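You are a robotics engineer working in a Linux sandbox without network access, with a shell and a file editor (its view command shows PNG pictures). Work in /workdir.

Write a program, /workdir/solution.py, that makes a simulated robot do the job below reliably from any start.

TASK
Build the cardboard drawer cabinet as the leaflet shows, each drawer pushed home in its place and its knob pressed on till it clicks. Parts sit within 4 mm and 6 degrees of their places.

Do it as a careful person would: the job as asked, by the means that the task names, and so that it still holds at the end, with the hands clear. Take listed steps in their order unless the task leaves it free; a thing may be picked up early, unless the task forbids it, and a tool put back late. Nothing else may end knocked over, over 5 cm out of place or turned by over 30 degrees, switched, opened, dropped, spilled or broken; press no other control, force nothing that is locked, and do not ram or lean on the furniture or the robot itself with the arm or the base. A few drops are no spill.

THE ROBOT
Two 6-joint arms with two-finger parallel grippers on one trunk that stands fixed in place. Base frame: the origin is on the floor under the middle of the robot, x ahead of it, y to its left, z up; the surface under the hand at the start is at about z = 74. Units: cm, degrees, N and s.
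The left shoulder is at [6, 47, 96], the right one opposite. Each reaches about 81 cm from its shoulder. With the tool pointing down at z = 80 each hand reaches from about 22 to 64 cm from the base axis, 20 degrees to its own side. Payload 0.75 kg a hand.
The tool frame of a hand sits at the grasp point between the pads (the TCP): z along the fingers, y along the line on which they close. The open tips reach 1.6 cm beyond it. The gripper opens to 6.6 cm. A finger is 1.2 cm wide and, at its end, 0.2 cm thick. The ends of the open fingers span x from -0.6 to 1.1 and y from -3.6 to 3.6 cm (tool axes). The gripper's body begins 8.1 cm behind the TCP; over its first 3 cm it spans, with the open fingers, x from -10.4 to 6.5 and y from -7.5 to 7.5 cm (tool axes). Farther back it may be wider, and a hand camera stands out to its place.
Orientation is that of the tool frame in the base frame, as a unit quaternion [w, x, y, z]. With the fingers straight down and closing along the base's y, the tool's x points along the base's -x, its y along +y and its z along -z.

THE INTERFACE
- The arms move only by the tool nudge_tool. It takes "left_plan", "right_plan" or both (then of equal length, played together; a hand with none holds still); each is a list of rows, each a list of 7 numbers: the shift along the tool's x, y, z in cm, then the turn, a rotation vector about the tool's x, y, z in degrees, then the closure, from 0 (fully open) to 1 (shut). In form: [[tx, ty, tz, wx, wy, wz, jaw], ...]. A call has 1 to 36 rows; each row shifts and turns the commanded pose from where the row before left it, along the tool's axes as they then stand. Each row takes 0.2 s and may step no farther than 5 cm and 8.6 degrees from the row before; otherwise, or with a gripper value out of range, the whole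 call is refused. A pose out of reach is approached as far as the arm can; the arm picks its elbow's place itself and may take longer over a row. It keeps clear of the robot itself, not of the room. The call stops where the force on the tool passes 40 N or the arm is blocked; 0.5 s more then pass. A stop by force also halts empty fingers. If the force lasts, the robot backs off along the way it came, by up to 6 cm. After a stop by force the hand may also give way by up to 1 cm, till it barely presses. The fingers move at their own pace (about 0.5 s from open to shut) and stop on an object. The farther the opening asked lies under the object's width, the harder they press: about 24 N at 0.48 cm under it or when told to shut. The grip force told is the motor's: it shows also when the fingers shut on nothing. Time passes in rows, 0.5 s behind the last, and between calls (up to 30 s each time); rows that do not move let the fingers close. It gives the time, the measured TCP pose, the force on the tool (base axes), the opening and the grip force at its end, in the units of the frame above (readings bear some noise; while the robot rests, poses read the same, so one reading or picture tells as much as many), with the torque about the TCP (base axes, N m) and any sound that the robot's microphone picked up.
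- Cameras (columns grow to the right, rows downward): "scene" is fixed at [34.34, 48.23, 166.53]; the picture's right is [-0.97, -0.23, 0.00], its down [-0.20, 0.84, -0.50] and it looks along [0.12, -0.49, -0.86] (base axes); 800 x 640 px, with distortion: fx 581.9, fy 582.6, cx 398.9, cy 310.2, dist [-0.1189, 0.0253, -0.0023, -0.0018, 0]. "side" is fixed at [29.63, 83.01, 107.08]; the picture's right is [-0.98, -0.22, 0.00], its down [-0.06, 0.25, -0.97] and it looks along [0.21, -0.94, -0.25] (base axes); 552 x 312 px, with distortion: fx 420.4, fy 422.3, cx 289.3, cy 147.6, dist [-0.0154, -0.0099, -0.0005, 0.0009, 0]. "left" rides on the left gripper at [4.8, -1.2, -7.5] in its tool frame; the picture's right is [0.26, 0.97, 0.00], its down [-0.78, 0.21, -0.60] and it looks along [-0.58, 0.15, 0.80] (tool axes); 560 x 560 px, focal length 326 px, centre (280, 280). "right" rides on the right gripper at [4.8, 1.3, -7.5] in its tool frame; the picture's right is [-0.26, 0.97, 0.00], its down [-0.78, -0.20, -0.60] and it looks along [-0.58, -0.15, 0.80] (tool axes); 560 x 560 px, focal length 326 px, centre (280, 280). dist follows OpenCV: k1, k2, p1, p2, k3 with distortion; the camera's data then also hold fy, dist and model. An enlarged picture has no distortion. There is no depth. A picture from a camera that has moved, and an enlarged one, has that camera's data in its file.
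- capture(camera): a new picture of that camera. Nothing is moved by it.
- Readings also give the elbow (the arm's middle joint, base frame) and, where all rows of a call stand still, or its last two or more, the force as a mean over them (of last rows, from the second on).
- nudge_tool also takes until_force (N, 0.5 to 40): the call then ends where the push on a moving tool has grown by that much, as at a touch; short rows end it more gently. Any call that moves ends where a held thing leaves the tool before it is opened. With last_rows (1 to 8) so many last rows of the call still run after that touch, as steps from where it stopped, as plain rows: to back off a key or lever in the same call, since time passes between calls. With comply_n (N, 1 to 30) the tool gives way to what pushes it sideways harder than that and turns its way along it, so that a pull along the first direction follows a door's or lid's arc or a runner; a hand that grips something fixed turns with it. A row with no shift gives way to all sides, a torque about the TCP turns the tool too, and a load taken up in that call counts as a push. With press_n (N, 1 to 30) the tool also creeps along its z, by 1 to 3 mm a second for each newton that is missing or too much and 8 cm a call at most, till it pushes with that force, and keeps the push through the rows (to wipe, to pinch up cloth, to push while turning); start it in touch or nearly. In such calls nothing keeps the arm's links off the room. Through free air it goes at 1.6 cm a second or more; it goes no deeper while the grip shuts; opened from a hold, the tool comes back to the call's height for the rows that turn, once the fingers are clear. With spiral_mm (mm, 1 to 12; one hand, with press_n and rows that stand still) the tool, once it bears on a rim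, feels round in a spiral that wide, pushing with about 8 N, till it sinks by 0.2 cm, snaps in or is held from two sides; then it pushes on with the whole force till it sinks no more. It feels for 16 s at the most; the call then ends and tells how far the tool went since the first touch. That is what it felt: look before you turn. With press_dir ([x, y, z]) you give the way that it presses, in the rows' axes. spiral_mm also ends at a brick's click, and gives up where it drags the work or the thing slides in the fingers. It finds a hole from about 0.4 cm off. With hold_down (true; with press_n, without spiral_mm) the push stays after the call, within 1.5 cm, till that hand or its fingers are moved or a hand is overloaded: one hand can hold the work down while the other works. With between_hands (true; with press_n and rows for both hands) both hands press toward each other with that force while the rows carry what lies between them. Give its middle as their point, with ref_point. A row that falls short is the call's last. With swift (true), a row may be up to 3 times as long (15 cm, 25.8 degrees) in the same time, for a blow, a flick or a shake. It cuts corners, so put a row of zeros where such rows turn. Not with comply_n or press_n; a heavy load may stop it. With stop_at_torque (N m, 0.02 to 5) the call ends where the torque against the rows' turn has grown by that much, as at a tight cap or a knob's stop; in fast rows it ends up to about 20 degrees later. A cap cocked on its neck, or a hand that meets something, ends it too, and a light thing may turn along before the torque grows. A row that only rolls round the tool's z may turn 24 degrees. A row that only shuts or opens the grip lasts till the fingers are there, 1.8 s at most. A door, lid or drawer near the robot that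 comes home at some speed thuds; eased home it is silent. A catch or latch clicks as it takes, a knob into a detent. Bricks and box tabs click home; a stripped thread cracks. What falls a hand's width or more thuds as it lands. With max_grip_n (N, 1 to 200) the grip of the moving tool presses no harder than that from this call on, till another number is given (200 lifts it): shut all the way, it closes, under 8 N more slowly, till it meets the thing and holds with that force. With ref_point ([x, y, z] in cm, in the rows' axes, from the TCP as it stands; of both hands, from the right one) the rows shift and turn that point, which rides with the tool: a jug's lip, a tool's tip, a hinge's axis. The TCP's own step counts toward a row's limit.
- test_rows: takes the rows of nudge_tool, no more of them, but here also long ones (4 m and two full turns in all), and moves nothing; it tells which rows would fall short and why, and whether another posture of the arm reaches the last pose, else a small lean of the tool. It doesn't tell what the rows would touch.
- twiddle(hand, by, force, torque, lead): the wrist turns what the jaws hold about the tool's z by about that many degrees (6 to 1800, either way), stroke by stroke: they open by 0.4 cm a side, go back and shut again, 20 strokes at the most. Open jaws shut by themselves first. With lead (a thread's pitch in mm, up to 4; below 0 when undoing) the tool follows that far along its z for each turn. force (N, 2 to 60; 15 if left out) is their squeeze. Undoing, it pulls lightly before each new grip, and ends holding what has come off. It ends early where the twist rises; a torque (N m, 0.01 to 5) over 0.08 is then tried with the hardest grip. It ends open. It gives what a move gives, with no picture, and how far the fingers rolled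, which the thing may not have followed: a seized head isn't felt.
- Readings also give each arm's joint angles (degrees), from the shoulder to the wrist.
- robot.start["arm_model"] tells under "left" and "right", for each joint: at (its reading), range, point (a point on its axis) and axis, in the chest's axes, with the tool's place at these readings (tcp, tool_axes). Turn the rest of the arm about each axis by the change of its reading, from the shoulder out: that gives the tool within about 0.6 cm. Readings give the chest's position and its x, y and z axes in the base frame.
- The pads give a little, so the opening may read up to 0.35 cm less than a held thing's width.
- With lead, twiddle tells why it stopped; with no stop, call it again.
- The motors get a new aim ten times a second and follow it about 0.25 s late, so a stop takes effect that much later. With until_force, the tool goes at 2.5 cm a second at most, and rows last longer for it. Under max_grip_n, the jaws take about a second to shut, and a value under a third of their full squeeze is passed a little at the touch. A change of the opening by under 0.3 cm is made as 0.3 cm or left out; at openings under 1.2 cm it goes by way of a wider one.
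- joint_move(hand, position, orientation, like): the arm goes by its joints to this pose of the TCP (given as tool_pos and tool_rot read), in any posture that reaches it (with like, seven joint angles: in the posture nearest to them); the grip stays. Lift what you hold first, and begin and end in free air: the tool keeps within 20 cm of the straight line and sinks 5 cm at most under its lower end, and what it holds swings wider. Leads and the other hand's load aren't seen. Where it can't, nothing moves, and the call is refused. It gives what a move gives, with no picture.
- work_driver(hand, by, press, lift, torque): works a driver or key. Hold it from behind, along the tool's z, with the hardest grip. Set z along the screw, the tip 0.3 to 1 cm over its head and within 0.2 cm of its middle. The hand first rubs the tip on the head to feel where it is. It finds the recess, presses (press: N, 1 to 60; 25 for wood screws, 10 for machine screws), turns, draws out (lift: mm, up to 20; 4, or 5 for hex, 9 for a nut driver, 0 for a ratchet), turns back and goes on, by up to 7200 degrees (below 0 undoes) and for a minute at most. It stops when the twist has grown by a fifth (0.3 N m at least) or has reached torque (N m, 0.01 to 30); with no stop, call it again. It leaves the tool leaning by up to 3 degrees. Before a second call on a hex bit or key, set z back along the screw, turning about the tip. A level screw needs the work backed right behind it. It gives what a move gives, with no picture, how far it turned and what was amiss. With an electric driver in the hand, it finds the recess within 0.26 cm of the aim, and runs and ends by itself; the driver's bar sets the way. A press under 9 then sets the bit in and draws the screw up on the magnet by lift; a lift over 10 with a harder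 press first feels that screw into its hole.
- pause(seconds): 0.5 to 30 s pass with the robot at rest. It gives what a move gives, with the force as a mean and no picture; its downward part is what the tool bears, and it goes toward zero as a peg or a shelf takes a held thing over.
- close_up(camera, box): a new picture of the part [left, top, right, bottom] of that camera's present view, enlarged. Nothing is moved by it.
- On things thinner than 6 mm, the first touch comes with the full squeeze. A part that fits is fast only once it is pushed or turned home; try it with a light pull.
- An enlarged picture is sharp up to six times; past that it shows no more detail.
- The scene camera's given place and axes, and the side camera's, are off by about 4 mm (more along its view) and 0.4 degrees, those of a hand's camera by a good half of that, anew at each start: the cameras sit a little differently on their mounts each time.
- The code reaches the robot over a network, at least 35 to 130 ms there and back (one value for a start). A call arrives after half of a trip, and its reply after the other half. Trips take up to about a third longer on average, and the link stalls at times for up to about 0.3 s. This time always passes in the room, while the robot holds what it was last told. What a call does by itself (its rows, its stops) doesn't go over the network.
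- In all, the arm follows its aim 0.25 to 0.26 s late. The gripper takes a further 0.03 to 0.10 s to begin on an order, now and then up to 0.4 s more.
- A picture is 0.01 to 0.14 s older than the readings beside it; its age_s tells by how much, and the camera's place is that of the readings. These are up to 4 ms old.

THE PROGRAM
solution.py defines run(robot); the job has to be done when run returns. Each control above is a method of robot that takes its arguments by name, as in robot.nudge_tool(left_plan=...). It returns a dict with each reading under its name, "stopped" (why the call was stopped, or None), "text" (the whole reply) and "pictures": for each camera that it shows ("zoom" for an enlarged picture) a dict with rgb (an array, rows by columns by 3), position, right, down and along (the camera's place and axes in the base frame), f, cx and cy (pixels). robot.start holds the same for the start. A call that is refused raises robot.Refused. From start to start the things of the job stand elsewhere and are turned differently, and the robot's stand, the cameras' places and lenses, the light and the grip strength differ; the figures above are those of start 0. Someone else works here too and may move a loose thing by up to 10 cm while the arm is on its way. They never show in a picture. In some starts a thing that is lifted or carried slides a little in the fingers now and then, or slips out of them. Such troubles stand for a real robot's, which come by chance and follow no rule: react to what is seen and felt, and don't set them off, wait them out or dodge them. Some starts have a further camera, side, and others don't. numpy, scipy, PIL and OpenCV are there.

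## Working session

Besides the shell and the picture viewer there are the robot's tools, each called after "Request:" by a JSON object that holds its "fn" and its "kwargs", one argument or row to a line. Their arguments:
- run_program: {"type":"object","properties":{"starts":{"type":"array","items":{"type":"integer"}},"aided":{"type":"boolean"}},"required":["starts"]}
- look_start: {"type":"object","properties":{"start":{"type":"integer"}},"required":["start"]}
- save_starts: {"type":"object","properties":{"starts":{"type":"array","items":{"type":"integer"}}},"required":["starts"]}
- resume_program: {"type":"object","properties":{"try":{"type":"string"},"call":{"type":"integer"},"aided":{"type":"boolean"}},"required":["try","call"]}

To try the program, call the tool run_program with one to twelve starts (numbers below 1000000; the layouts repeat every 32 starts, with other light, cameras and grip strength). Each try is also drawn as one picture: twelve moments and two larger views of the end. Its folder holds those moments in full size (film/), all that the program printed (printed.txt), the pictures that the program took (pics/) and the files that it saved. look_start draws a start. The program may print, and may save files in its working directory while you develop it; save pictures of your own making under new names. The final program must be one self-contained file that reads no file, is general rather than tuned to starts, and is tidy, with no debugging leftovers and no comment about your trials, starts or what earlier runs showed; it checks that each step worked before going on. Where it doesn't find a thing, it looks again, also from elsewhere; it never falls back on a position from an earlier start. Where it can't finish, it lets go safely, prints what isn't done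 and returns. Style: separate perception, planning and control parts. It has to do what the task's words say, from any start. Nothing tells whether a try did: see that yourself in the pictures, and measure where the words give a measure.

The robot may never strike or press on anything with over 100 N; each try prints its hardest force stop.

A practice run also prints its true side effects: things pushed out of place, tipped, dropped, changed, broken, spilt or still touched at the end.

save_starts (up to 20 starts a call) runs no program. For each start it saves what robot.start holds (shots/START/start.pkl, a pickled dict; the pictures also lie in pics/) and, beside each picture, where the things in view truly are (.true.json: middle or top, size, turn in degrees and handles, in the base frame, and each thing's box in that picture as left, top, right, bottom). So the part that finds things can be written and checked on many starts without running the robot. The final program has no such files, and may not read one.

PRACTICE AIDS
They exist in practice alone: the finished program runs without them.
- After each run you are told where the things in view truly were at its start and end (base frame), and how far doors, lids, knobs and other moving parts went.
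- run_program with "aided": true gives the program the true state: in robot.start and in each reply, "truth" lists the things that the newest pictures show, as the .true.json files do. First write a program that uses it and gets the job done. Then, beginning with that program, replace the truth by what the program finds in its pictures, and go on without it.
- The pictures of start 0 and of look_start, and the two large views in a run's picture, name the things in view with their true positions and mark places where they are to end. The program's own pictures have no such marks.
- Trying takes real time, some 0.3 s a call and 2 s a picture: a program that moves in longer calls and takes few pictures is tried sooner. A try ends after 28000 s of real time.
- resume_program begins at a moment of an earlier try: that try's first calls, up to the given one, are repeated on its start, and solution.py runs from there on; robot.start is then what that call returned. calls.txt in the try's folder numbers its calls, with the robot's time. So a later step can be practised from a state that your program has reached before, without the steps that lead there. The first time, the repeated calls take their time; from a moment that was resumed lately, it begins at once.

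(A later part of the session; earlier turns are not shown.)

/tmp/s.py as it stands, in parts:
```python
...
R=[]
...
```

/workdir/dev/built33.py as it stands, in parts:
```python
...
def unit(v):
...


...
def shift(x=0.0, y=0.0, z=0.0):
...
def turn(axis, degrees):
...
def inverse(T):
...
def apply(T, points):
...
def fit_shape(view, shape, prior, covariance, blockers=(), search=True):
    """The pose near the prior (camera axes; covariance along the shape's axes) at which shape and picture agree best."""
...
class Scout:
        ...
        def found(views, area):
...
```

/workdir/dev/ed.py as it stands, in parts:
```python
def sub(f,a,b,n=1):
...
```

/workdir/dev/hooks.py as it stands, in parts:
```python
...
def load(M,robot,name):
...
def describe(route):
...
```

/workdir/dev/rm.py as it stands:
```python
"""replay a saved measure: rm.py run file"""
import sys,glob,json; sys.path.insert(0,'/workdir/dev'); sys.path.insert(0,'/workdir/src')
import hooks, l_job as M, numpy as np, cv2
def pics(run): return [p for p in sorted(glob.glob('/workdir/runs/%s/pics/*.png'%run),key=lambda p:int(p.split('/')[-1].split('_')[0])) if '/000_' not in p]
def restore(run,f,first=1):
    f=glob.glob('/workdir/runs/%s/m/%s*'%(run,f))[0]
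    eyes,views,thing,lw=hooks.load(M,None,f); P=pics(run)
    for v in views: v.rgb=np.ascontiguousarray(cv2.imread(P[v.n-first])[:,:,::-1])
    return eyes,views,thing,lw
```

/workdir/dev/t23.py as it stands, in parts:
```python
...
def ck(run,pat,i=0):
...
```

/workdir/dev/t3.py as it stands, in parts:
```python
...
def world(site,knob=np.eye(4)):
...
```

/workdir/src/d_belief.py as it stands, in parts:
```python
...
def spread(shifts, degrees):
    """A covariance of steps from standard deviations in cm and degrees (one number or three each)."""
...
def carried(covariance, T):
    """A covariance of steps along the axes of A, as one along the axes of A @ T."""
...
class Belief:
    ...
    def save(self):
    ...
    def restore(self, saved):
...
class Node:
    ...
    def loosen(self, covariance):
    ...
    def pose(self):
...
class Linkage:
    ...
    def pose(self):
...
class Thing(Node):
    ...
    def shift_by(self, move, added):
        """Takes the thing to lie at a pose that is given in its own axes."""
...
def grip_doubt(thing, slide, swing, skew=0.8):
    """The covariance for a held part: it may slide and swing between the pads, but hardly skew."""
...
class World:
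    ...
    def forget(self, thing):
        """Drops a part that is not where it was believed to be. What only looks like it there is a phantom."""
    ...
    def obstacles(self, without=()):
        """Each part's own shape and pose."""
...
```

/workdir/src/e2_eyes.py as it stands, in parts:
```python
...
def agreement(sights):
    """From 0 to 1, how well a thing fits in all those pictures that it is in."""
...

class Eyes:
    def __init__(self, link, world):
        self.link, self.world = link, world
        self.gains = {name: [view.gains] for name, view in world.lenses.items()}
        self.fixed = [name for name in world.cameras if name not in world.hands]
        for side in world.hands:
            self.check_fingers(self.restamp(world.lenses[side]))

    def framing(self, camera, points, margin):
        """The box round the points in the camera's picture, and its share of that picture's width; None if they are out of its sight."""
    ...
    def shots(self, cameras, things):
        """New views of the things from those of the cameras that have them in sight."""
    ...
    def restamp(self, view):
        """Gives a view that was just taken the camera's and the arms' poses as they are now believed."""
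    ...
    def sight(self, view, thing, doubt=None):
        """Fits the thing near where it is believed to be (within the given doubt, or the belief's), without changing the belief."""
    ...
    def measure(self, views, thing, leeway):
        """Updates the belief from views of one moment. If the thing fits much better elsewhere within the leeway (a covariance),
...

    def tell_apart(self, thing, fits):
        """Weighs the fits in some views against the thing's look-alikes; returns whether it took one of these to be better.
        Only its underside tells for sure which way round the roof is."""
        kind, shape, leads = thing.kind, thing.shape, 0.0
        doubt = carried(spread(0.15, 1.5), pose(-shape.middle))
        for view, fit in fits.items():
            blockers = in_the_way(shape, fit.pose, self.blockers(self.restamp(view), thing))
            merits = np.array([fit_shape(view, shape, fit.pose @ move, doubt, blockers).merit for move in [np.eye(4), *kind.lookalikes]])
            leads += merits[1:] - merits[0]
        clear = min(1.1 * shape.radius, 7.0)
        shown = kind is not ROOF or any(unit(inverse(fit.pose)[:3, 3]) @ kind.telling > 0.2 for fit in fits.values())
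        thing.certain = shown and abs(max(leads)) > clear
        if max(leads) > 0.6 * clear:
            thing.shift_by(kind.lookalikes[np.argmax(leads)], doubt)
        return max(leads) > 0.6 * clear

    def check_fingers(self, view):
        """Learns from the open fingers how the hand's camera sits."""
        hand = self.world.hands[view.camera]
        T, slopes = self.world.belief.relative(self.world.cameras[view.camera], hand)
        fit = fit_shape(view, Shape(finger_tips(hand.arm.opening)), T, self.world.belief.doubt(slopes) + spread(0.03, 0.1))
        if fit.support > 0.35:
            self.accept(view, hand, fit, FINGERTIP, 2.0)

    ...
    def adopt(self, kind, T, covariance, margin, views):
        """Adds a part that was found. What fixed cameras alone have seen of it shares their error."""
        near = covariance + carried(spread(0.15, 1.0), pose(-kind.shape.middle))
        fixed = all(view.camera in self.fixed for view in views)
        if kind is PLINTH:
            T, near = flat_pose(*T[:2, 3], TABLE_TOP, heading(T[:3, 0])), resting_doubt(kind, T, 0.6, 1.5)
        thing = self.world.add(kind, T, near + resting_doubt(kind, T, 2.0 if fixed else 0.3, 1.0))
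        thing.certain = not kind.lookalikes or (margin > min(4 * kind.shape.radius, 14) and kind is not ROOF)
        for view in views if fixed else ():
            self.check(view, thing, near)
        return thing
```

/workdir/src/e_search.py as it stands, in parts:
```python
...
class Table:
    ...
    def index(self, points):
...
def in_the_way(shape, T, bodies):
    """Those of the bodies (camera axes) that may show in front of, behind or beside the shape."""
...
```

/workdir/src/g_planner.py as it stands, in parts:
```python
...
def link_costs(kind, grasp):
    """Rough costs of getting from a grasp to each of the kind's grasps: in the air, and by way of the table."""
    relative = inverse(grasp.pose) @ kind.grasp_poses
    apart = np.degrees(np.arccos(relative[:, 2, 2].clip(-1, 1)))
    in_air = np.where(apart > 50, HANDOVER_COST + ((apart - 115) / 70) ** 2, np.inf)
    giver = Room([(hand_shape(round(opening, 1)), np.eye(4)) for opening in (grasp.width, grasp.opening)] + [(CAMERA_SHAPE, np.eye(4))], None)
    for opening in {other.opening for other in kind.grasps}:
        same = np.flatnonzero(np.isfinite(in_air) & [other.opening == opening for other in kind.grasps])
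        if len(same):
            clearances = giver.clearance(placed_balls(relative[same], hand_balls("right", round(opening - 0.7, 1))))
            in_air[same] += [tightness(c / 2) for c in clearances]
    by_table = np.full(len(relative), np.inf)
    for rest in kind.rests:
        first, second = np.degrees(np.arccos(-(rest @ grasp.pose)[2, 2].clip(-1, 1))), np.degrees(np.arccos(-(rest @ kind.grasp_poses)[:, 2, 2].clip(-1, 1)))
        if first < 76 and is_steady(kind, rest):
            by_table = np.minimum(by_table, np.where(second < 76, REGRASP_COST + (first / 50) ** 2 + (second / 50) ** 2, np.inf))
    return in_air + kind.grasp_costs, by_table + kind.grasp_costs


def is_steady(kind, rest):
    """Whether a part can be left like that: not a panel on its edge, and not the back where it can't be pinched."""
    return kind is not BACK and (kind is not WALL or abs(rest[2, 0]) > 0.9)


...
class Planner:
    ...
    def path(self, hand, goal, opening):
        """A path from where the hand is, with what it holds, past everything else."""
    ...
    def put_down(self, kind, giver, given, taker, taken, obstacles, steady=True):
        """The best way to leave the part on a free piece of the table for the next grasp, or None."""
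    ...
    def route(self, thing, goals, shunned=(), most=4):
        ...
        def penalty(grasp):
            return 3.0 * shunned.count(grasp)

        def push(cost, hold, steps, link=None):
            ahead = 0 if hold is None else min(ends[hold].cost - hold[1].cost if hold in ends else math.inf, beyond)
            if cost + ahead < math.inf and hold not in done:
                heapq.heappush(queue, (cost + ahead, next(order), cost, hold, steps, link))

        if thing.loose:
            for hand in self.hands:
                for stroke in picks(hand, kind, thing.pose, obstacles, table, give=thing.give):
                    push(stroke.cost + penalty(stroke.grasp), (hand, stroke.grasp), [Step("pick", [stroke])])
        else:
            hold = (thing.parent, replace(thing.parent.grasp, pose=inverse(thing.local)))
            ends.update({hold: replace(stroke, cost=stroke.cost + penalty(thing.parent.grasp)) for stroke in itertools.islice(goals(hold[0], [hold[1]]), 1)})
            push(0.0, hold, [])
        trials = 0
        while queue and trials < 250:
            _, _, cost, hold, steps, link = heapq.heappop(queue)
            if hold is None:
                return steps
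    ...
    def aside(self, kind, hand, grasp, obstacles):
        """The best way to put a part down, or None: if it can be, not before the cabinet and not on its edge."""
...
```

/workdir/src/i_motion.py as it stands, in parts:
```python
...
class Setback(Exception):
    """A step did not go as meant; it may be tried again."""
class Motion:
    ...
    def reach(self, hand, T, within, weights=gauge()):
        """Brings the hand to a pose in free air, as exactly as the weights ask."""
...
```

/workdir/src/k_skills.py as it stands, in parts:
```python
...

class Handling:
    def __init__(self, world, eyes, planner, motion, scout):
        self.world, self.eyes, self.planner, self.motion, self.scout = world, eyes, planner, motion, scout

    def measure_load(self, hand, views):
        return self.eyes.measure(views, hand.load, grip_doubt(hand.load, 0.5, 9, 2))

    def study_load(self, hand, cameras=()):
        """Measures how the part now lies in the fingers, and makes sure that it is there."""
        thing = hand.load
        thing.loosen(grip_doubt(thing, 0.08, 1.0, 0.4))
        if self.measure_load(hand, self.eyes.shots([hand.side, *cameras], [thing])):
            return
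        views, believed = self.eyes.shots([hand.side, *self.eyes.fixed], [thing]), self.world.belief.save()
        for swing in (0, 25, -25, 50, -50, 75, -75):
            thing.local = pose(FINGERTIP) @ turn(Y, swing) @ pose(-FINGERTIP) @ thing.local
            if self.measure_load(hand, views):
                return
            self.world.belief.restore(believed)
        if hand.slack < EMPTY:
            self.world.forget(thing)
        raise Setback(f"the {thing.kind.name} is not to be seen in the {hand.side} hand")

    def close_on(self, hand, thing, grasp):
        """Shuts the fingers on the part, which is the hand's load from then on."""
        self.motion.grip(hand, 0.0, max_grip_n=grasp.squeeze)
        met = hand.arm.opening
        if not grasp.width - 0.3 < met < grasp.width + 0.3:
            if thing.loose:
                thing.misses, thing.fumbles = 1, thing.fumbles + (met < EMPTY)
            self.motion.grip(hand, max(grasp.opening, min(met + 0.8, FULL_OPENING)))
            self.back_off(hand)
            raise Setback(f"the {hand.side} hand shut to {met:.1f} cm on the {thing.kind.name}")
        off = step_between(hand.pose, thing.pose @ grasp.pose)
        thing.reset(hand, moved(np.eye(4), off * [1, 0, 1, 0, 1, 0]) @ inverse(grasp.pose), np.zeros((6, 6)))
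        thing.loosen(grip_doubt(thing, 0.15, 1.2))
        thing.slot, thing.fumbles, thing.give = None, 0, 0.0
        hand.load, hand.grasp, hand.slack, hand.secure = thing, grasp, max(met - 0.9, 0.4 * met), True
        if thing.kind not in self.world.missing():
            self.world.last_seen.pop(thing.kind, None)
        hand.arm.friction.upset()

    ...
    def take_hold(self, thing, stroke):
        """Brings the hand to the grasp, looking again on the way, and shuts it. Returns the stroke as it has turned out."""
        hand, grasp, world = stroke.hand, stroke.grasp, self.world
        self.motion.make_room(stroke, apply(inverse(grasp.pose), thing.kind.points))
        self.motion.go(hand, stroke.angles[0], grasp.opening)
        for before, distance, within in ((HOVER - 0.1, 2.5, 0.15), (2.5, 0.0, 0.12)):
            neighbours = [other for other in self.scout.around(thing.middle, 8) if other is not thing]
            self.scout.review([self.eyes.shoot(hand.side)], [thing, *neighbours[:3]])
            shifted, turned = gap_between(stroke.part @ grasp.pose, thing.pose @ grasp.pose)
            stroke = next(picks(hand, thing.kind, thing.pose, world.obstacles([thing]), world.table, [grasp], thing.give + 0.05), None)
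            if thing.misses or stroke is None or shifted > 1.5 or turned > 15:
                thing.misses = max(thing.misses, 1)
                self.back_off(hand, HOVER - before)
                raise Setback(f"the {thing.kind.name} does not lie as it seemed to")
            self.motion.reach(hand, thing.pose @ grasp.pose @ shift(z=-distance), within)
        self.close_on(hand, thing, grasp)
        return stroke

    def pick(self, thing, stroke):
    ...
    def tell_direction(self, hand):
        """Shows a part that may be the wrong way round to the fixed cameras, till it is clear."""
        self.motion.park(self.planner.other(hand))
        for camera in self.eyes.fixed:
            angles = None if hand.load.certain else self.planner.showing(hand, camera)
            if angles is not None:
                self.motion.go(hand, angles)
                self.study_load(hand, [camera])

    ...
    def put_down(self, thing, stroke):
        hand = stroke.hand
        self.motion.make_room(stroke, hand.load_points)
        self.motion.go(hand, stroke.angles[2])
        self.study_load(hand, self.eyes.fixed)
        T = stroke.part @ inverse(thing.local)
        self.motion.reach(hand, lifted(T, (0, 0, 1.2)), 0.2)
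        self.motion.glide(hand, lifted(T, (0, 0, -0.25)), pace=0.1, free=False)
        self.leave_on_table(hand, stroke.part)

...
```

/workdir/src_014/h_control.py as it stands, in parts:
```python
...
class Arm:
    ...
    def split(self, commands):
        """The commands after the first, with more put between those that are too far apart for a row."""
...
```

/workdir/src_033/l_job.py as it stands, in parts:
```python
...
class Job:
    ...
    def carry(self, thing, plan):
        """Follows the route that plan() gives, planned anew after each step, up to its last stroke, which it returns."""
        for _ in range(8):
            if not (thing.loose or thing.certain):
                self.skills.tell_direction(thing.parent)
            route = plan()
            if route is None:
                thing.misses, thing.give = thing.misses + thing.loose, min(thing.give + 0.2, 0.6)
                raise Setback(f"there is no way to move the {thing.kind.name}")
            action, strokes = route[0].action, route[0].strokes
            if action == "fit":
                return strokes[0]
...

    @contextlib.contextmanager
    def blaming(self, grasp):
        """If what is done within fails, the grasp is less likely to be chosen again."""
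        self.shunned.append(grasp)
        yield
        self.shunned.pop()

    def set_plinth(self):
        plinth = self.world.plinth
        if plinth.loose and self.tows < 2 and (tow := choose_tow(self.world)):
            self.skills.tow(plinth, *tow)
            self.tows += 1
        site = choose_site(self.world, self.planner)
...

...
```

```bash
cd /workdir; cat > /tmp/e1.py <<'EOF'
import sys; sys.path.insert(0,'dev')
from ed import *
s=open('src/e2_eyes.py').read()
a=s.index('    def tell_apart(self, thing, fits):'); b=s.index('    def check_fingers(')
s=s[:a]+'''    def tell_apart(self, thing, fits):
        """Weighs the fits in some views against the thing's look-alikes; returns whether it took one of these to be better."""
        kind, shape, moves = thing.kind, thing.shape, [np.eye(4), *thing.kind.lookalikes]
        doubt, leads, shown = carried(spread(0.15, 1.5), pose(-shape.middle)), np.zeros(len(moves)), np.zeros(len(moves), bool)
        for view, fit in fits.items():
            blockers = in_the_way(shape, fit.pose, self.blockers(self.restamp(view), thing))
            merits = np.array([fit_shape(view, shape, fit.pose @ move, doubt, blockers).merit for move in moves])
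            telling = np.array([unit(inverse(fit.pose @ move)[:3, 3]) @ kind.telling > 0.2 or not is_deceptive(kind, thing.pose) for move in moves])
            leads += (merits - merits[0]) * (telling | telling[0] | (kind is ROOF))
            shown |= telling
        clear, (second, best) = min(1.1 * shape.radius, 7.0), np.argsort(leads)[-2:]
        thing.certain = shown[best] and leads[best] - leads[second] > clear
        if leads[best] > 0.6 * clear:
            thing.shift_by(moves[best], doubt)
        return leads[best] > 0.6 * clear

'''+s[b:]
open('src/e2_eyes.py','w').write(s)
sub('e2_eyes.py','''class Eyes:
''','''def is_deceptive(kind, T):
    """Whether only its telling side shows for sure which way round a part at T is: the roof's underside, or the open side of a drawer that lies."""
    return kind is ROOF or (kind in DRAWERS.values() and T[2, 1] > -0.9)


class Eyes:
''')
sub('e2_eyes.py','14) and kind is not ROOF)','14) and not is_deceptive(kind, T))')

sub('k_skills.py','''        views, believed = self.eyes.shots([hand.side, *self.eyes.fixed], [thing]), self.world.belief.save()
        for swing in (0, 25, -25, 50, -50, 75, -75):
            thing.local = pose(FINGERTIP) @ turn(Y, swing) @ pose(-FINGERTIP) @ thing.local
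            if self.measure_load(hand, views):
                return
            self.world.belief.restore(believed)
        if hand.slack < EMPTY:
            self.world.forget(thing)
        raise Setback(f"the {thing.kind.name} is not to be seen in the {hand.side} hand")
''','''        views, believed, finds = self.eyes.shots([hand.side, *self.eyes.fixed], [thing]), belief.save(), {}
        for swing in (0, 25, -25, 50, -50, 75, -75):
            thing.local = pose(FINGERTIP) @ turn(Y, swing) @ pose(-FINGERTIP) @ thing.local
            if self.measure_load(hand, views):
                finds[agreement(self.eyes.sight(view, thing) for view in views) - abs(swing) / 2000] = belief.save()
            belief.restore(believed)
        if not finds:
            hand.secure = False
            if hand.slack < EMPTY:
                self.world.forget(thing)
            raise Setback(f"the {thing.kind.name} is not to be seen in the {hand.side} hand")
        belief.restore(finds[max(finds)])
''')
sub('k_skills.py','''        thing = hand.load
        thing.loosen(grip_doubt(thing, 0.08''','''        thing, belief = hand.load, self.world.belief
        thing.loosen(grip_doubt(thing, 0.08''')
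sub('k_skills.py','''        if not grasp.width - 0.3 < met < grasp.width + 0.3:
            if thing.loose:
                thing.misses, thing.fumbles = 1, thing.fumbles + (met < EMPTY)
''','''        if not min(grasp.width - 0.3, 0.94 * grasp.width - 0.2) < met < grasp.width + 0.3:
''')
sub('k_skills.py','''            self.motion.reach(hand, thing.pose @ grasp.pose @ shift(z=-distance), within)
        self.close_on(hand, thing, grasp)
        return stroke
''','''            with groping(thing):
                self.motion.reach(hand, thing.pose @ grasp.pose @ shift(z=-distance), within)
        with groping(thing):
            self.close_on(hand, thing, grasp)
        return stroke
''')
sub('k_skills.py','''class Handling:
''','''@contextlib.contextmanager
def groping(thing):
    """If what is done within fails, all that is believed of the resting part is in doubt."""
    try:
        yield
    except Setback:
        thing.misses, thing.fumbles, thing.certain = 1, thing.fumbles + 1, not thing.kind.lookalikes
        raise


class Handling:
''')
sub('k_skills.py','''        for camera in self.eyes.fixed:
            angles = None if hand.load.certain''','''        for camera in itertools.islice(itertools.cycle(self.eyes.fixed), 2 + len(hand.load.kind.lookalikes)):
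            angles = None if hand.load.certain''')
sub('l_job.py','''                thing.misses, thing.give = thing.misses + thing.loose, min(thing.give + 0.2, 0.6)
''','''                if thing.loose:
                    thing.misses, thing.give = thing.misses + 1, min(thing.give + 0.2, 0.6)
                else:
                    thing.parent.secure = False
''')
sub('g_planner.py','''    """Whether a part can be left like that: not a panel on its edge, and not the back where it can't be pinched."""
    return kind is not BACK and (kind is not WALL or abs(rest[2, 0]) > 0.9)
''','''    """Whether a part can be left like that: not a panel on its edge, not a knob on its side, and not the back where it can't be pinched."""
    return kind is not BACK and (kind is not WALL or abs(rest[2, 0]) > 0.9) and (kind is not KNOB or abs(rest[2, 2]) > 0.9)


def hanging(kind, grasp):
    """The pose in which a part hangs straight under the hand, as close over the origin of a level top as the fingers allow."""
    T = turn(X, 180) @ inverse(grasp.pose)
    lowest = min(apply(T, kind.shape.vertices)[:, 2].min(), -FINGERTIP[2] - 0.7)
    return shift(*-apply(T, kind.shape.middle)[:2], -lowest) @ T
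''')
EOF
python /tmp/e1.py; grep -n "def put_down" -A16 src/g_planner.py | head -8; grep -n "def aside" -A6 src/g_planner.py; grep -n "secure" src/*.py
```

```text
414:    def put_down(self, kind, giver, given, taker, taken, obstacles, steady=True):
415-        """The best way to leave the part on a free piece of the table for the next grasp, or None."""
416-        table = self.world.table
417-        room, reach = table.room_at(obstacles), np.linalg.norm(kind.shape.high - kind.shape.low) / 2
418-        rests = [rest for rest in kind.rests if (is_steady(kind, rest) or not steady) and max((rest @ grasp.pose)[2, 2] for grasp in (given, taken)) < -0.2]
419-        parts = np.array([flat_pose(x, y, TABLE_TOP, yaw) @ rest for x, y in table.free_spots(room, 0.6 * reach + 1) for yaw in range(0, 360, 20) for rest in rests])
420-        if len(parts) == 0:
421-            return None
496:    def aside(self, kind, hand, grasp, obstacles):
497-        """The best way to put a part down, or None: if it can be, not before the cabinet and not on its edge."""
498-        aprons = [[(apron, self.world.plinth.pose)] for apron in APRONS if self.world.built()]
499-        options = ((steady, apron) for steady in (True, False) for apron in [*aprons, []])
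500-        return next(filter(None, (self.put_down(kind, hand, grasp, hand, grasp, obstacles + apron, steady) for steady, apron in options)), None)
501-
502-    def route_to_place(self, thing, place, shunned=()):
src/d_belief.py:120:    Under an opening of slack the load is no longer held securely. Barred are postures that the arm would not take."""
src/d_belief.py:127:        self.load, self.grasp, self.slack, self.secure, self.barred = None, None, 0.0, True, []
src/i_motion.py:34:            hand.slack, hand.secure = EMPTY, False
src/k_skills.py:38:            hand.secure = False
src/k_skills.py:56:        hand.load, hand.grasp, hand.slack, hand.secure = thing, grasp, max(met - 0.9, 0.4 * met), True
src/k_skills.py:148:            if hand.load is not None and not (hand.load.kind is but and hand.secure):
src/l_job.py:45:                    thing.parent.secure = False
```

```bash
cd /workdir; grep -h "Could not" runs/03[1-4]_*/printed.txt runs/03[1-4]_*/log.txt 2>/dev/null | sed 's/.*this time: //; s/left\|right/X/g; s/[0-9.]\+/N/g' | sort | uniq -c | sort -rn | head -40; grep -l "not to be seen in the" runs/0[23]*_*/log.txt
```

```text
     17 the X hand shut to N cm on the wall
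     15 the deck does not lie as it seemed to
     11 the wall does not lie as it seemed to
     10 the knob does not go in as it is held
     10 the deck is nowhere to be seen
      9 the X arm finds no way
      8 there is no way to move the wall
      7 the X hand shut to N cm on the yellow drawer
      6 there is nowhere to put the yellow drawer
      6 no hand can push the green drawer home
      5 the white drawer does not lie as it seemed to
      5 the X arm was stopped: stopped in row N (X hand): the force on the tool passed its limit at N N (the readings are from after the stop); the commanded pose is now the measured one
      4 the roof does not go in
      4 the plinth has slipped out of the X hand
      4 the green drawer does not go in as it is held
      4 the deck has slipped out of the X hand
      3 the yellow drawer racks the cabinet
      3 the roof does not sit in its place
      3 the knob does not go in
      2 there is no way to move the knob
      2 the yellow drawer does not lie as it seemed to
      2 the yellow drawer does not go in as it is held
      2 the white drawer racks the cabinet
      2 the wall has slipped out of the X hand
      2 the upper wall N does not sit in its place
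      2 the roof does not lie as it seemed to
      2 the red drawer racks the cabinet
      2 the knob is nowhere to be seen
      2 the knob does not lie as it seemed to
      2 the green drawer does not lie as it seemed to
      2 the X hand shut to N cm on the roof
      1 the white drawer is nowhere to be seen
      1 the white drawer has slipped out of the X hand
      1 the white drawer does not go in as it is held
      1 the roof has slipped out of the X hand
      1 the red drawer is not to be seen
      1 the red drawer does not lie as it seemed to
      1 the red drawer does not go in as it is held
      1 the plinth does not lie as it seemed to
      1 the knob racks the cabinet
runs/020_start0/log.txt
runs/031_start15/log.txt
runs/034_start9/log.txt
```

```bash
cd /workdir; cat dev/hooks.py; cat dev/sum.sh
```

```text
"""development only: logging, overlays, checkpoints"""
import sys,pickle,time,os,traceback,builtins
sys.path.insert(0,'/workdir/src'); sys.path.insert(0,'/workdir/dev')
import numpy as np, cv2
np.set_printoptions(linewidth=200,suppress=True,precision=2)
LOG=None
class Done(Exception): pass
S={'n':0,'truth':None,'t':0,'calls':0}
def log(*a):
    print(*a,file=LOG or sys.stdout,flush=True)
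def overlay(M,view,items,name,scale=1.3):
    im=np.clip(view.rgb*view.gains,0,255)[:,:,::-1]; im=(255*(im/255.)**.7).astype(np.uint8)
    scale=scale if view.size[0]<700 else 1
    im=cv2.resize(im,None,fx=scale,fy=scale,interpolation=cv2.INTER_CUBIC)
    for k,(o,col) in enumerate(items):
        for p in (o+.5)*scale-.5: cv2.circle(im,(int(p[0]*16),int(p[1]*16)),12,col,-1,cv2.LINE_AA,4)
    cv2.imwrite(name,im,[cv2.IMWRITE_JPEG_QUALITY,88])
def registry(M,robot):
    R={'robot':robot}
    for k in [M.PLINTH,M.DECK,M.ROOF,M.KNOB,M.WALL,M.BACK,*M.DRAWERS.values()]:
        R[k.name]=k; R[k.name+'/shape']=k.shape
    for p in M.LEAFLET: R['place/'+p.name]=p
    return R
def save(M,robot,obj,name):
    ids={id(v):k for k,v in registry(M,robot).items()}
    class P(pickle.Pickler):
        def persistent_id(s,o): return ids.get(id(o))
        def reducer_override(s,o):
            if isinstance(o,M.View):
                d=dict(o.__dict__); d['levels']=[]; d.pop('pic',None); d.pop('items',None)
                if not S.get('images'): d['rgb']=None
                return object.__new__,(M.View,),d
            return NotImplemented
    with open(name,'wb') as f: P(f).dump(obj)
def load(M,robot,name):
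    R=registry(M,robot)
    class U(pickle.Unpickler):
        def persistent_load(s,k): return R[k]
        def find_class(s,mod,name):
            if (mod.startswith('built') and mod!='builtins') or os.path.exists('/workdir/src/%s.py'%mod):
                o=M
                for p in name.split('.'): o=getattr(o,p)
                return o
            return super().find_class(mod,name)
    with open(name,'rb') as f: return U(f).load()
def describe(route):
    if route is None: return 'NONE'
    def g(s):
        T=s.hand.arm.kinematics.tool(s.angles[1]); return '%s w%.2f tilt%d c%.1f%s'%(s.hand.side[0],s.grasp.width,np.degrees(np.arccos(-T[2,2])),s.cost,'F' if s.angles[1,4]<0 else '')
    return ' | '.join(st.action+' '+','.join(g(s) for s in st.strokes)+(str(st.strokes[0].part[:3,3].round()) if st.action in('hand over','put down') else '') for st in route)
def truth_report(M):
    tr=S['truth'] or []; pl=[t for t in tr if 'plinth' in t['name']]
    if not pl: return
    B=M.flat_pose(*pl[0]['centre'][:2],74,pl[0]['yaw']); out=[]
    for t in tr:
        p=M.apply(M.inverse(B),t['centre'])
        if t is not pl[0] and abs(p[0])<11.5 and abs(p[1])<9: out.append('%s%s y%.0f t%.0f'%(t['name'].replace('cabinet ','').replace(' drawer','').split()[-1],p.round(1),(t['yaw']-pl[0]['yaw']+90)%180-90,t['tilt']))
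    log('  TRUTH plinth',pl[0]['centre'],pl[0]['yaw'],'; '.join(out))
def install(M,robot):
    global LOG
    LOG=open('log.txt','a'); os.makedirs('o',exist_ok=True); S['truth']=robot.start.get('truth'); S['t0']=time.time()
    shoot,sight,accept,send,settle=M.Eyes.shoot,M.Eyes.sight,M.Eyes.accept,M.Arm.send,M.Arm.settle
    for nm in ('capture','close_up','nudge_tool','pause','twiddle','test_rows','joint_move'):
        def wrap(f):
            def g(**k):
                if time.time()-S['t0']>S.get('limit',1e9) or os.path.exists('/workdir/dev/STOP') or os.path.exists('STOP'): raise Done
                r=f(**k); S['calls']+=1; S['reply']=r; S['t']=r.get('time_s',S['t'])
                if r.get('pictures'): S['truth']=r.get('truth'); S['pic']=list(r['pictures'].values())[0]
                return r
            return g
        setattr(robot,nm,wrap(getattr(robot,nm)))
    def shoot2(self,camera,*a,**k):
        v=shoot(self,camera,*a,**k)
        if v is not None: S['n']+=1; v.n=S['n']; v.items=[]; v.pic=S['pic']; v.call=S['calls']; overlay(M,v,[],'o/%03d.jpg'%v.n)
        return v
    def sight2(self,view,thing,*a,**k):
        T0,sl=self.world.belief.relative(self.world.cameras[view.camera],thing); D=self.world.belief.doubt(sl)
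        t=time.time(); s=sight(self,view,thing,*a,**k); d=M.step_between(T0@M.pose(thing.shape.middle),s.fit.pose@M.pose(thing.shape.middle))
        name=thing.place.name if thing.place else thing.kind.name
        if s.in_view or not thing.loose: log('   #%d %s %s%s%s s%.2f n%d c%.2f'%(view.n,view.camera,name,'(held)' if isinstance(thing.parent,M.Hand) else '',' wide' if a and a[0] is not None else '',s.fit.support,s.fit.count,s.colour),'ok' if s.found else 'NO' if s.in_view else '--',d[:3],(d[3:]/M.DEG).round(1))
        if s.in_view:
            bl=M.in_the_way(thing.shape,T0,self.blockers(view,thing))
            view.items.append((M.outline_of(view,thing.shape,s.fit.pose,bl,count=1000,spacing=4).pixels,(255,0,255) if s.found else (0,0,255)))
            overlay(M,view,view.items,'o/%03d.jpg'%view.n)
            if S.get('keep'): pickle.dump(dict(pic=view.pic,camera=view.camera,gains=view.gains,pose=view.pose,solids=[x.__dict__ for x in thing.shape.solids],T=T0,D=D,bl=[([x.__dict__ for x in b.solids],T) for b,T in bl],name=name),open('o/%03d_%s.pkl'%(view.n,name.replace(' ','_')),'wb'))
        return s
    def accept2(self,*a,**k):
        s=accept(self,*a,**k)
        if s>25: log('      surprise %.0f'%s)
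        return s
    def send2(self,poses,**k):
        q0=self.q; send(self,poses,**k); r=S['reply']; S['t']=r['time_s']; self.command=self.kinematics.nearest(self.aim,self.q)
        if S.get('q') is not None: print(S['calls'],self.side,'err0',(q0-S['q'])/M.DEG,'err',(self.q-S['q'])/M.DEG,'cmd',(self.command-S['q'])/M.DEG,'sense',self.sense.round(),file=open('settle.txt','a'))
        print(S['calls'],self.side,'n',len(poses),'q',(self.q/M.DEG).round(1),'dq',((self.q-q0)/M.DEG).round(1),'lead',((self.command-self.q)/M.DEG).round(1),'at',self.read[:3,3].round(1),'F',r[self.side+'_ft_force'],file=open('moves.txt','a'))
        extra=[l for l in r['text'].split('\n') if l and not l.startswith(('time_s','left_','right_','left joints','right joints','chest','stops so far','stopped in'))]
        if r['stopped'] or extra: log('   t=%.0f'%r['time_s'],self.side,'STOP' if r['stopped'] else '',r['stopped'] or '',' | '.join(extra)[:300])
        return r
    def settle2(self,q,within,W,*a,**k):
        S['q']=q; c=S['calls']; m0=np.linalg.norm(W@self.kinematics.jacobian(q)@(q-self.q)); m=settle(self,q,within,W,*a,**k)
        S['q']=None; log('    settle %.2f -> %.2f in %d'%(m0,m,S['calls']-c)); return m
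    M.Eyes.shoot,M.Eyes.sight,M.Eyes.accept,M.Arm.send,M.Arm.settle=shoot2,sight2,accept2,send2,settle2
    def trace(cls,name,after=None,indent=' '):
        f=getattr(cls,name,None)
        if f is None: return
        def g(self,*a,**k):
            log('%s%s'%(indent,name),*[x.name if hasattr(x,'name') else x.side if hasattr(x,'side') else x.kind.name if hasattr(x,'kind') else '' for x in a],'t=%.0f call=%d real=%.0f'%(S['t'],S['calls'],time.time()-S['t0']))
            r=f(self,*a,**k)
            if after: after(self,r,*a)
            return r
        setattr(cls,name,g)
    for n in ('pick','tow','hand_over','put_down','fit','tell_direction','push_home','straighten','set_aside','clear_way'): trace(M.Skills,n)
    trace(M.Skills,'post_watcher',lambda s,r,*a:log('    watcher',r,s.world.cameras[r[0]].pose[:3,3].round()),'  ')
    for n in ('hunt','visit','calibrate','find_cabinet','find_rack'): trace(M.Scout,n)
    trace(M.Skills,'close_on',lambda s,r,h,t,g:log('    shut %.2f of %.2f off'%(h.arm.opening,g.width),(t.local@g.pose)[:3,3]),'  ')
    trace(M.Skills,'inspect',lambda s,r,t,*a:log('    built at',t.local[:3,3]),'  ')
    measure=M.Eyes.measure
    def measure2(self,views,thing,leeway):
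        S['m']=S.get('m',0)+1
        if views: save(M,robot,(self,views,thing,leeway),'m/%03d_%s_%d.pkl'%(views[0].n,thing.kind.name.replace(' ','_'),S['m']))
        return measure(self,views,thing,leeway)
    M.Eyes.measure=measure2; os.makedirs('m',exist_ok=True)
    route=M.Planner.route
    def route2(self,*a,**k):
        t=time.time(); r=route(self,*a,**k); log('  route',describe(r),'%.1fs'%(time.time()-t)); return r
    M.Planner.route=route2
    adopt=M.Eyes.adopt
    def adopt2(self,kind,T,cov,margin,views):
        log('  found',kind.name,M.apply(T,kind.shape.middle).round(1),'margin %.0f'%margin); return adopt(self,kind,T,cov,margin,views)
    M.Eyes.adopt=adopt2
    init=M.Setback.__init__
    def init2(self,*a): log('!! SETBACK',*a,'t=%.0f call=%d'%(S['t'],S['calls'])); init(self,*a)
    M.Setback.__init__=init2
    attempt=M.Job.attempt
    def attempt2(self,name,action):
        short=name.replace('fit the ','').replace(' the ',' ')
        if short in S.get('stop',()) or self.tries[name]>S['patience']: raise Done
        log('==',short,'t=%.0f call=%d real=%.0f'%(S['t'],S['calls'],time.time()-S['t0']))
        save(M,robot,(self,S['calls'],S['n']),'ck_%s_%d.pkl'%(short.replace(' ','_'),S['calls']))
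        try: return attempt(self,name,action)
        finally:
            truth_report(M); log('  BELIEF',' '.join('%s%s'%(t.place.name.replace(' drawer',''),M.offset_of(t)) for t in self.world.built() if not t.firm))
    M.Job.attempt=attempt2
    bear=M.Arm.bear
    def bear2(self,q,tq):
        bear(self,q,tq); r=S['reply']; log('    bear',self.side,'lead',(tq/M.STIFFNESS/M.DEG).round(1),'moved',M.apply(self.read,M.FINGERTIP)-M.apply(self.kinematics.tool(q),M.FINGERTIP),'turned',(M.step_between(self.kinematics.tool(q),self.read)[3:]/M.DEG).round(1),'F',r[self.side+'_ft_force']); return r
    M.Arm.bear=bear2
    advance=M.Skills.advance
    def advance2(self,ins,*p):
        S['adv',ins.place.name]=S.get(('adv',ins.place.name),0)+1
        if S['adv',ins.place.name]>S['advances']: raise Done
        log('   advance from',(M.inverse(ins.host.pose)@ins.thing.pose-ins.stroke.part)@np.append(ins.front,1),'call=%d'%S['calls']); advance(self,ins,*p)
        log('   advanced to',(M.inverse(ins.host.pose)@ins.thing.pose-ins.stroke.part)@np.append(ins.front,1),'turn',(M.step_between(ins.stroke.part,M.inverse(ins.host.pose)@ins.thing.pose)[3:]/M.DEG).round(1),'short %.2f'%ins.short_of(ins.release),'asked',p[0])
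    M.Skills.advance=advance2
    return S
def run(M,robot,resume=None,stop=(),keep=False,then=None,patience=6,advances=16,limit=1e9):
    S['limit']=limit; install(M,robot); S['patience']=patience; S['advances']=advances; S['stop']=stop; S['keep']=keep
    try:
        if resume:
            job,S['calls'],S['n']=load(M,robot,resume)
            if not hasattr(job.link,'arms'): job.link.arms={s:h.arm for s,h in job.world.hands.items()}
            job.link.read_at=-10; upgrade(M,job)
            if then: return then(job)
            job.work(); job.wind_up()
        else: M.run(robot)
    except Done: pass
    except Exception: log(traceback.format_exc()); print(traceback.format_exc()[-600:])
    log('END t=%.0f calls=%d real=%.0f'%(S['t'],S['calls'],time.time()-S['t0']))

def upgrade(M,job):
    import collections
    w=job.world
    job.__dict__.setdefault('touch_ups',collections.Counter()); w.__dict__.setdefault('phantoms',[])
    w.last_seen={k:(v if np.ndim(v)==2 else M.pose(v)) for k,v in w.last_seen.items()}
    for h in w.hands.values(): h.__dict__.setdefault('barred',[]); h.__dict__.setdefault('secure',True)
    for t in w.belief.members:
        if isinstance(t,M.Thing): t.__dict__.setdefault('slot',None); t.__dict__.setdefault('fumbles',0); t.__dict__.setdefault('give',0.0)
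    return job
#!/bin/bash
# summary of a run log
grep -E "^==|SETBACK|route|END|STOP|Error" runs/$1/log.txt | cut -c1-${2:-170} | awk '{k=$0; sub(/t=[0-9]+.*/,"",k); sub(/[0-9.]+s$/,"",k); if(k==p){n++}else{if(n)print "   (x" n " more)"; n=0; print}; p=k}'
```

```bash
cd /workdir; cat > /tmp/e2.py <<'EOF'
import sys; sys.path.insert(0,'dev')
from ed import *
sub('k_skills.py','''        thing, belief = hand.load, self.world.belief
        thing.loosen(grip_doubt(thing, 0.08, 1.0, 0.4))
        if self.measure_load(hand, self.eyes.shots([hand.side, *cameras], [thing])):
            return
        views, believed, finds = self.eyes.shots([hand.side, *self.eyes.fixed], [thing]), belief.save(), {}
        for swing in (0, 25, -25, 50, -50, 75, -75):
            thing.local = pose(FINGERTIP) @ turn(Y, swing) @ pose(-FINGERTIP) @ thing.local
            if self.measure_load(hand, views):
                finds[agreement(self.eyes.sight(view, thing) for view in views) - abs(swing) / 2000] = belief.save()
            belief.restore(believed)
        if not finds:
            hand.secure = False
            if hand.slack < EMPTY:
                self.world.forget(thing)
            raise Setback(f"the {thing.kind.name} is not to be seen in the {hand.side} hand")
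        belief.restore(finds[max(finds)])
''','''        thing = hand.load
        thing.loosen(grip_doubt(thing, 0.08, 1.0, 0.4))
        if self.measure_load(hand, self.eyes.shots([hand.side, *cameras], [thing])) or self.find_swung(hand):
            thing.misses = 0
            return
        thing.misses += 1
        hand.secure &= thing.misses < 2
        if hand.slack < EMPTY:
            self.world.forget(thing)
        raise Setback(f"the {thing.kind.name} is not to be seen in the {hand.side} hand")

    def find_swung(self, hand):
        """Looks for the load as it may have swung between the pads; returns whether it was found."""
        thing, belief = hand.load, self.world.belief
        views, believed, finds = self.eyes.shots([hand.side, *self.eyes.fixed], [thing]), belief.save(), {}
        for swing in (0, 25, -25, 50, -50, 75, -75):
            thing.local = pose(FINGERTIP) @ turn(Y, swing) @ pose(-FINGERTIP) @ thing.local
            if self.measure_load(hand, views):
                finds[agreement(self.eyes.sight(view, thing) for view in views) - abs(swing) / 2000] = belief.save()
            belief.restore(believed)
        belief.restore(finds[max(finds)] if finds else believed)
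        return bool(finds)
''')
sub('k_skills.py','''        self.study_load(hand, self.eyes.fixed)
        T = stroke.part @ inverse(thing.local)
''','''        if thing.misses < 2:
            self.study_load(hand, self.eyes.fixed)
        T = stroke.part @ inverse(thing.local)
''')
sub('g_planner.py','''taker, taken, obstacles, steady=True):
        """The best way to leave the part on a free piece of the table for the next grasp, or None."""''','''taker, taken, obstacles, rests=None):
        """The best way to leave the part on a free piece of the table for the next grasp, or None. It rests steadily unless told how."""''')
sub('g_planner.py','''        rests = [rest for rest in kind.rests if (is_steady(kind, rest) or not steady) and max((rest @ grasp.pose)[2, 2] for grasp in (given, taken)) < -0.2]
''','''        rests = [rest for rest in rests or steady_rests(kind) if max((rest @ grasp.pose)[2, 2] for grasp in (given, taken)) < -0.2]
''')
sub('g_planner.py','''        """The best way to put a part down, or None: if it can be, not before the cabinet and not on its edge."""''','''        """The best way to put a part down, or None: if it can be, steadily and not before the cabinet."""''')
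sub('g_planner.py','''        options = ((steady, apron) for steady in (True, False) for apron in [*aprons, []])
        return next(filter(None, (self.put_down(kind, hand, grasp, hand, grasp, obstacles + apron, steady) for steady, apron in options)), None)
''','''        options = itertools.product((None, kind.rests, [hanging(kind, grasp)]), [*aprons, []])
        return next(filter(None, (self.put_down(kind, hand, grasp, hand, grasp, obstacles + apron, rests) for rests, apron in options)), None)
''')
sub('g_planner.py','''    for rest in kind.rests:
        first, second''','''    for rest in steady_rests(kind):
        first, second''')
sub('g_planner.py','if first < 76 and is_steady(kind, rest):','if first < 76:')
s=open('src/g_planner.py').read()
a=s.index('def is_steady('); b=s.index('def hanging(')
s=s[:a]+'''def steady_rests(kind):
    """The ways in which a part can be left: not a panel on its edge, not a knob on its side, and not the back where it can't be pinched."""
    level = {WALL: 0, KNOB: 2}.get(kind)
    return [rest for rest in kind.rests if kind is not BACK and (level is None or abs(rest[2, level]) > 0.9)]


'''+s[b:]
open('src/g_planner.py','w').write(s)
EOF
python /tmp/e2.py; grep -n "is_steady\|steady" src/*.py | cut -c1-140; for r in runs/034_*; do echo "$r: $(grep -h SETBACK $r/log.txt | sed 's/!! SETBACK //; s/ t=.*//; s/[0-9.]\+/N/g' | cut -c1-50 | uniq -c | awk '{$1=$1};1' | tr '\n' ';' | cut -c1-420)"; done
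```

```text
src/g_planner.py:260:    for rest in steady_rests(kind):
src/g_planner.py:267:def steady_rests(kind):
src/g_planner.py:419:        rests = [rest for rest in rests or steady_rests(kind) if max((rest @ grasp.pose)[2, 2] for grasp in (given, tak
runs/034_start10: 1 the wall has slipped out of the left hand;1 the left hand shut to N cm on the wall;2 the left arm was stopped: stopped in row N (left h;1 the wall does not lie as it seemed to;1 the left arm was stopped: stopped in row N (left h;1 the wall does not lie as it seemed to;1 the left arm was stopped: stopped in row N (left h;
runs/034_start11: 1 the roof does not lie as it seemed to;1 the yellow drawer racks the cabinet;1 the white drawer has slipped out of the right hand;
runs/034_start13: 1 the cabinet is not where it was;
runs/034_start18: 
runs/034_start21: 1 the plinth has slipped out of the left hand;1 the yellow drawer does not go in as it is held;
runs/034_start23: 1 the left arm was stopped: stopped in row N (left h;
runs/034_start24: 1 the deck has slipped out of the right hand;7 the deck does not lie as it seemed to;
runs/034_start25: 1 the deck has slipped out of the right hand;7 the deck does not lie as it seemed to;
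runs/034_start26: 1 the roof does not lie as it seemed to;1 the roof does not sit in its place;
runs/034_start27: 1 the deck has slipped out of the right hand;6 the deck is nowhere to be seen;1 the knob cannot be taken out of the way;
runs/034_start31: 1 the wall does not lie as it seemed to;1 the right hand does not see the roof;1 the yellow drawer does not lie as it seemed to;7 the right hand shut to N cm on the yellow drawer;
runs/034_start9: 1 the roof does not sit in its place;1 the knob does not go in;1 the knob does not go in as it is held;1 the knob does not lie as it seemed to;1 the left hand shut to N cm on the knob;1 the right arm was stopped: stopped in row N (right;1 the knob is not to be seen in the right hand;2 there is no way to move the knob;
```

```bash
cd /workdir/dev; cat t23.py | head -20; ls ../runs/034_start9/ck_* | tail -5; ls ../runs/034_start31/m | grep yellow | head -30 | tr '\n' ' '; grep -n "yellow" ../runs/034_start31/log.txt | head -20 | cut -c1-150
```

```text
import sys,glob,time,math
sys.path.insert(0,'/workdir/dev'); sys.path.insert(0,'/workdir/src')
import l_job as M, numpy as np, hooks, cv2
class R: pass
def ck(run,pat,i=0):
    fs=sorted(glob.glob('/workdir/runs/%s/ck_%s*.pkl'%(run,pat)),key=lambda s:int(s.split('_')[-1][:-4]))
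    return hooks.upgrade(M,hooks.load(M,R(),fs[i])[0])
if __name__=='__main__':
  for run,pat in [a.split(':') for a in sys.argv[1:]]:
    job=ck(run,pat); w=job.world; P=w.plinth
    S=M.sites(w); d=[]
    for T in S:
        if len(d)<40 and not any(a<2.5 and b<12 for a,b in (M.gap_between(T,o) for o in d)): d.append(T)
    print(run,'at',P.pose[:2,3],round(M.heading(P.pose[:3,0])),'cost %.0f'%M.rehearse(w,P.pose,200),len(S),len(d))
    for T in d[:9]:
        r=job.planner.route_to_rest(P,T,most=1)
        print('   ',T[:2,3],round(M.heading(T[:3,0])),'%.0f'%M.rehearse(w,T,200),hooks.describe(r))
    im=np.repeat((w.table.bare*200).astype(np.uint8)[...,None],3,2)
    for t in w.things: im[w.table.footprint(t.shape,t.pose),2]=255; im[w.table.footprint(t.shape,t.pose),1]=0
    cv2.imwrite('v/tab_%s.png'%run,cv2.resize(im[::-1,::-1],None,fx=2,fy=2,interpolation=0))
../runs/034_start9/ck_upper_wall_2_356.pkl
../runs/034_start9/ck_upper_wall_3_396.pkl
../runs/034_start9/ck_upper_wall_4_439.pkl
../runs/034_start9/ck_white_drawer_955.pkl
../runs/034_start9/ck_yellow_drawer_861.pkl
016_yellow_drawer_35.pkl 389_yellow_drawer_551.pkl 390_yellow_drawer_552.pkl 391_yellow_drawer_554.pkl 392_yellow_drawer_555.pkl 393_yellow_drawer_556.pkl 394_yellow_drawer_558.pkl 395_yellow_drawer_559.pkl 396_yellow_drawer_560.pkl 397_yellow_drawer_562.pkl 398_yellow_drawer_563.pkl 399_yellow_drawer_564.pkl 400_yellow_drawer_566.pkl 401_yellow_drawer_567.pkl 402_yellow_drawer_568.pkl 403_yellow_drawer_570.pkl 404_yellow_drawer_571.pkl 405_yellow_drawer_572.pkl 406_yellow_drawer_574.pkl 407_yellow_drawer_575.pkl 408_yellow_drawer_576.pkl 409_yellow_drawer_578.pkl 410_yellow_drawer_579.pkl 18:  found yellow drawer [ 43.9 -56.5  76.6] margin 6
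19:   #1 scene yellow drawer wide s0.68 n239 c0.53 ok [ 0.13 -0.1  -0.08] [-0.2 -0.1  0.2]
20:   #2 scene yellow drawer wide s0.67 n199 c0.47 ok [-0.05 -0.01 -0.08] [ 0.5  0.4 -0.5]
103:   #16 right yellow drawer s0.69 n303 c0.58 ok [-0.08 -0.07  0.13] [-0.4  0.   0.2]
2126:== yellow drawer t=1011 call=806 real=2505
2127: clear_way yellow drawer yellow drawer t=1011 call=806 real=2505
2129: pick yellow drawer  t=1011 call=806 real=2506
2130:   #389 right yellow drawer s0.54 n292 c0.84 ok [-0.07  0.04  0.08] [-0.  -0.4 -0.1]
2131:   #389 right yellow drawer s0.56 n471 c0.66 ok [ 0.4  -0.01  0.55] [-0.8  1.7  0.2]
2132:!! SETBACK the yellow drawer does not lie as it seemed to t=1021 call=809
2135:== yellow drawer t=1021 call=809 real=2519
2137:   #390 right yellow drawer s0.69 n257 c0.70 ok [ 0.01  0.   -0.04] [-0.1 -0.5 -0.4]
2139: clear_way yellow drawer yellow drawer t=1024 call=811 real=2523
2141: pick yellow drawer  t=1024 call=811 real=2524
2142:   #391 right yellow drawer s0.56 n368 c0.79 ok [0.   0.08 0.19] [ 1.   0.1 -0.2]
2144:   #392 right yellow drawer s0.48 n419 c0.78 ok [-0.02  0.04  0.04] [ 0.3 -0.2 -0.2]
2146:  close_on right yellow drawer  t=1031 call=817 real=2535
2147:!! SETBACK the right hand shut to 4.1 cm on the yellow drawer t=1036 call=820
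2150:== yellow drawer t=1036 call=820 real=2545
2152:   #393 right yellow drawer s0.70 n257 c0.77 ok [ 0.24 -0.02 -0.03] [-0.  -0.1 -0.2]
```

```bash
cd /workdir/dev; cat > t43.py <<'EOF'
from rm import *
import time
# replay the tell_apart on the lying drawers
def show(t): return 'up%s certain %s'%(t.pose[2,:3].round(1),t.certain)
for run,f in [a.split(':') for a in sys.argv[1:]]:
    eyes,views,thing,lw=restore(run,f)
    b=show(thing); thing.certain=False
    r=eyes.measure(views,thing,lw); print(run,f,thing.kind.name,b,'->',r,show(thing))
EOF
OMP_NUM_THREADS=1 python t43.py 034_start31:016_yellow 034_start31:389_yellow 034_start31:390_yellow 034_start31:391_yellow 034_start31:392_yellow 034_start31:393_yellow;  cat > t44.py <<'EOF'
from t23 import *
job=ck('034_start9','*knob',-1); w=job.world
for h in w.hands.values():
    if h.load is not None:
        t=h.load; print(h.side,t.kind.name,t.local.round(2),h.secure)
        g=M.replace(h.grasp,pose=M.inverse(t.local)); t0=time.time()
        s=job.planner.aside(t.kind,h,g,w.obstacles([t])); print(s and hooks.describe([s]),time.time()-t0)
        if s: print(s.strokes[0].part.round(2))
        s=job.planner.put_down(t.kind,h,g,h,g,w.obstacles([t]),[M.hanging(t.kind,g)]); print(s and hooks.describe([s]))
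# hanging for all grasps
job=ck('034_start31','yellow',0); w=job.world; h=w.hands['right']
for kind in (M.KNOB,M.WALL,M.DRAWERS['yellow'],M.BACK,M.DECK,M.ROOF):
    rng=np.random.default_rng(0); ok=[]
    for i in rng.choice(len(kind.grasps),6):
        g=kind.grasps[i]; g=M.replace(g,pose=g.pose@M.pose(M.FINGERTIP)@M.turn(M.Y,rng.uniform(-30,30))@M.pose(-M.FINGERTIP))
        ok.append((job.planner.put_down(kind,h,g,h,g,w.obstacles(),[M.hanging(kind,g)]) is not None, job.planner.aside(kind,h,g,w.obstacles()) is not None))
    print(kind.name,np.array(ok).T.astype(int).tolist())
EOF
OMP_NUM_THREADS=1 python t44.py
```

```text
034_start31 016_yellow yellow drawer up[-1.  -0.1 -0. ] certain False -> True up[-1. -0. -0.] certain False
034_start31 389_yellow yellow drawer up[-1.  -0.1 -0. ] certain False -> True up[-1.  -0.1 -0. ] certain False
034_start31 390_yellow yellow drawer up[ 0. -0. -1.] certain True -> True up[ 0. -0. -1.] certain False
034_start31 391_yellow yellow drawer up[ 0. -0. -1.] certain True -> True up[ 0.  -0.1 -1. ] certain False
034_start31 392_yellow yellow drawer up[ 0.  -0.1 -1. ] certain True -> True up[ 0.  -0.1 -1. ] certain False
034_start31 393_yellow yellow drawer up[ 0.  -0.1 -1. ] certain True -> True up[ 0.  -0.1 -1. ] certain False
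left knob [[ 0.5  -0.87 -0.    0.45]
 [ 0.01  0.01 -1.    0.93]
 [ 0.87  0.5   0.01  1.35]
 [ 0.    0.    0.    1.  ]] True
put down l w1.90 tilt0 c3.0,l w1.90 tilt0 c3.0[44. 48. 75.] 0.42829370498657227
[[-0.5   0.87  0.   44.  ]
 [ 0.01  0.01 -1.   47.95]
 [-0.87 -0.5  -0.01 74.92]
 [ 0.    0.    0.    1.  ]]
put down l w1.90 tilt0 c3.0,l w1.90 tilt0 c3.0[44. 48. 75.]
knob [[1, 1, 1, 1, 1, 1], [1, 1, 1, 1, 1, 1]]
wall [[1, 1, 1, 1, 1, 1], [1, 1, 1, 1, 1, 1]]
yellow drawer [[1, 1, 0, 1, 1, 1], [1, 1, 0, 1, 1, 1]]
back [[0, 1, 1, 1, 1, 1], [0, 1, 1, 1, 1, 1]]
deck [[1, 0, 0, 1, 0, 0], [1, 0, 0, 1, 0, 0]]
roof [[0, 1, 0, 0, 0, 1], [0, 1, 0, 0, 0, 1]]
```

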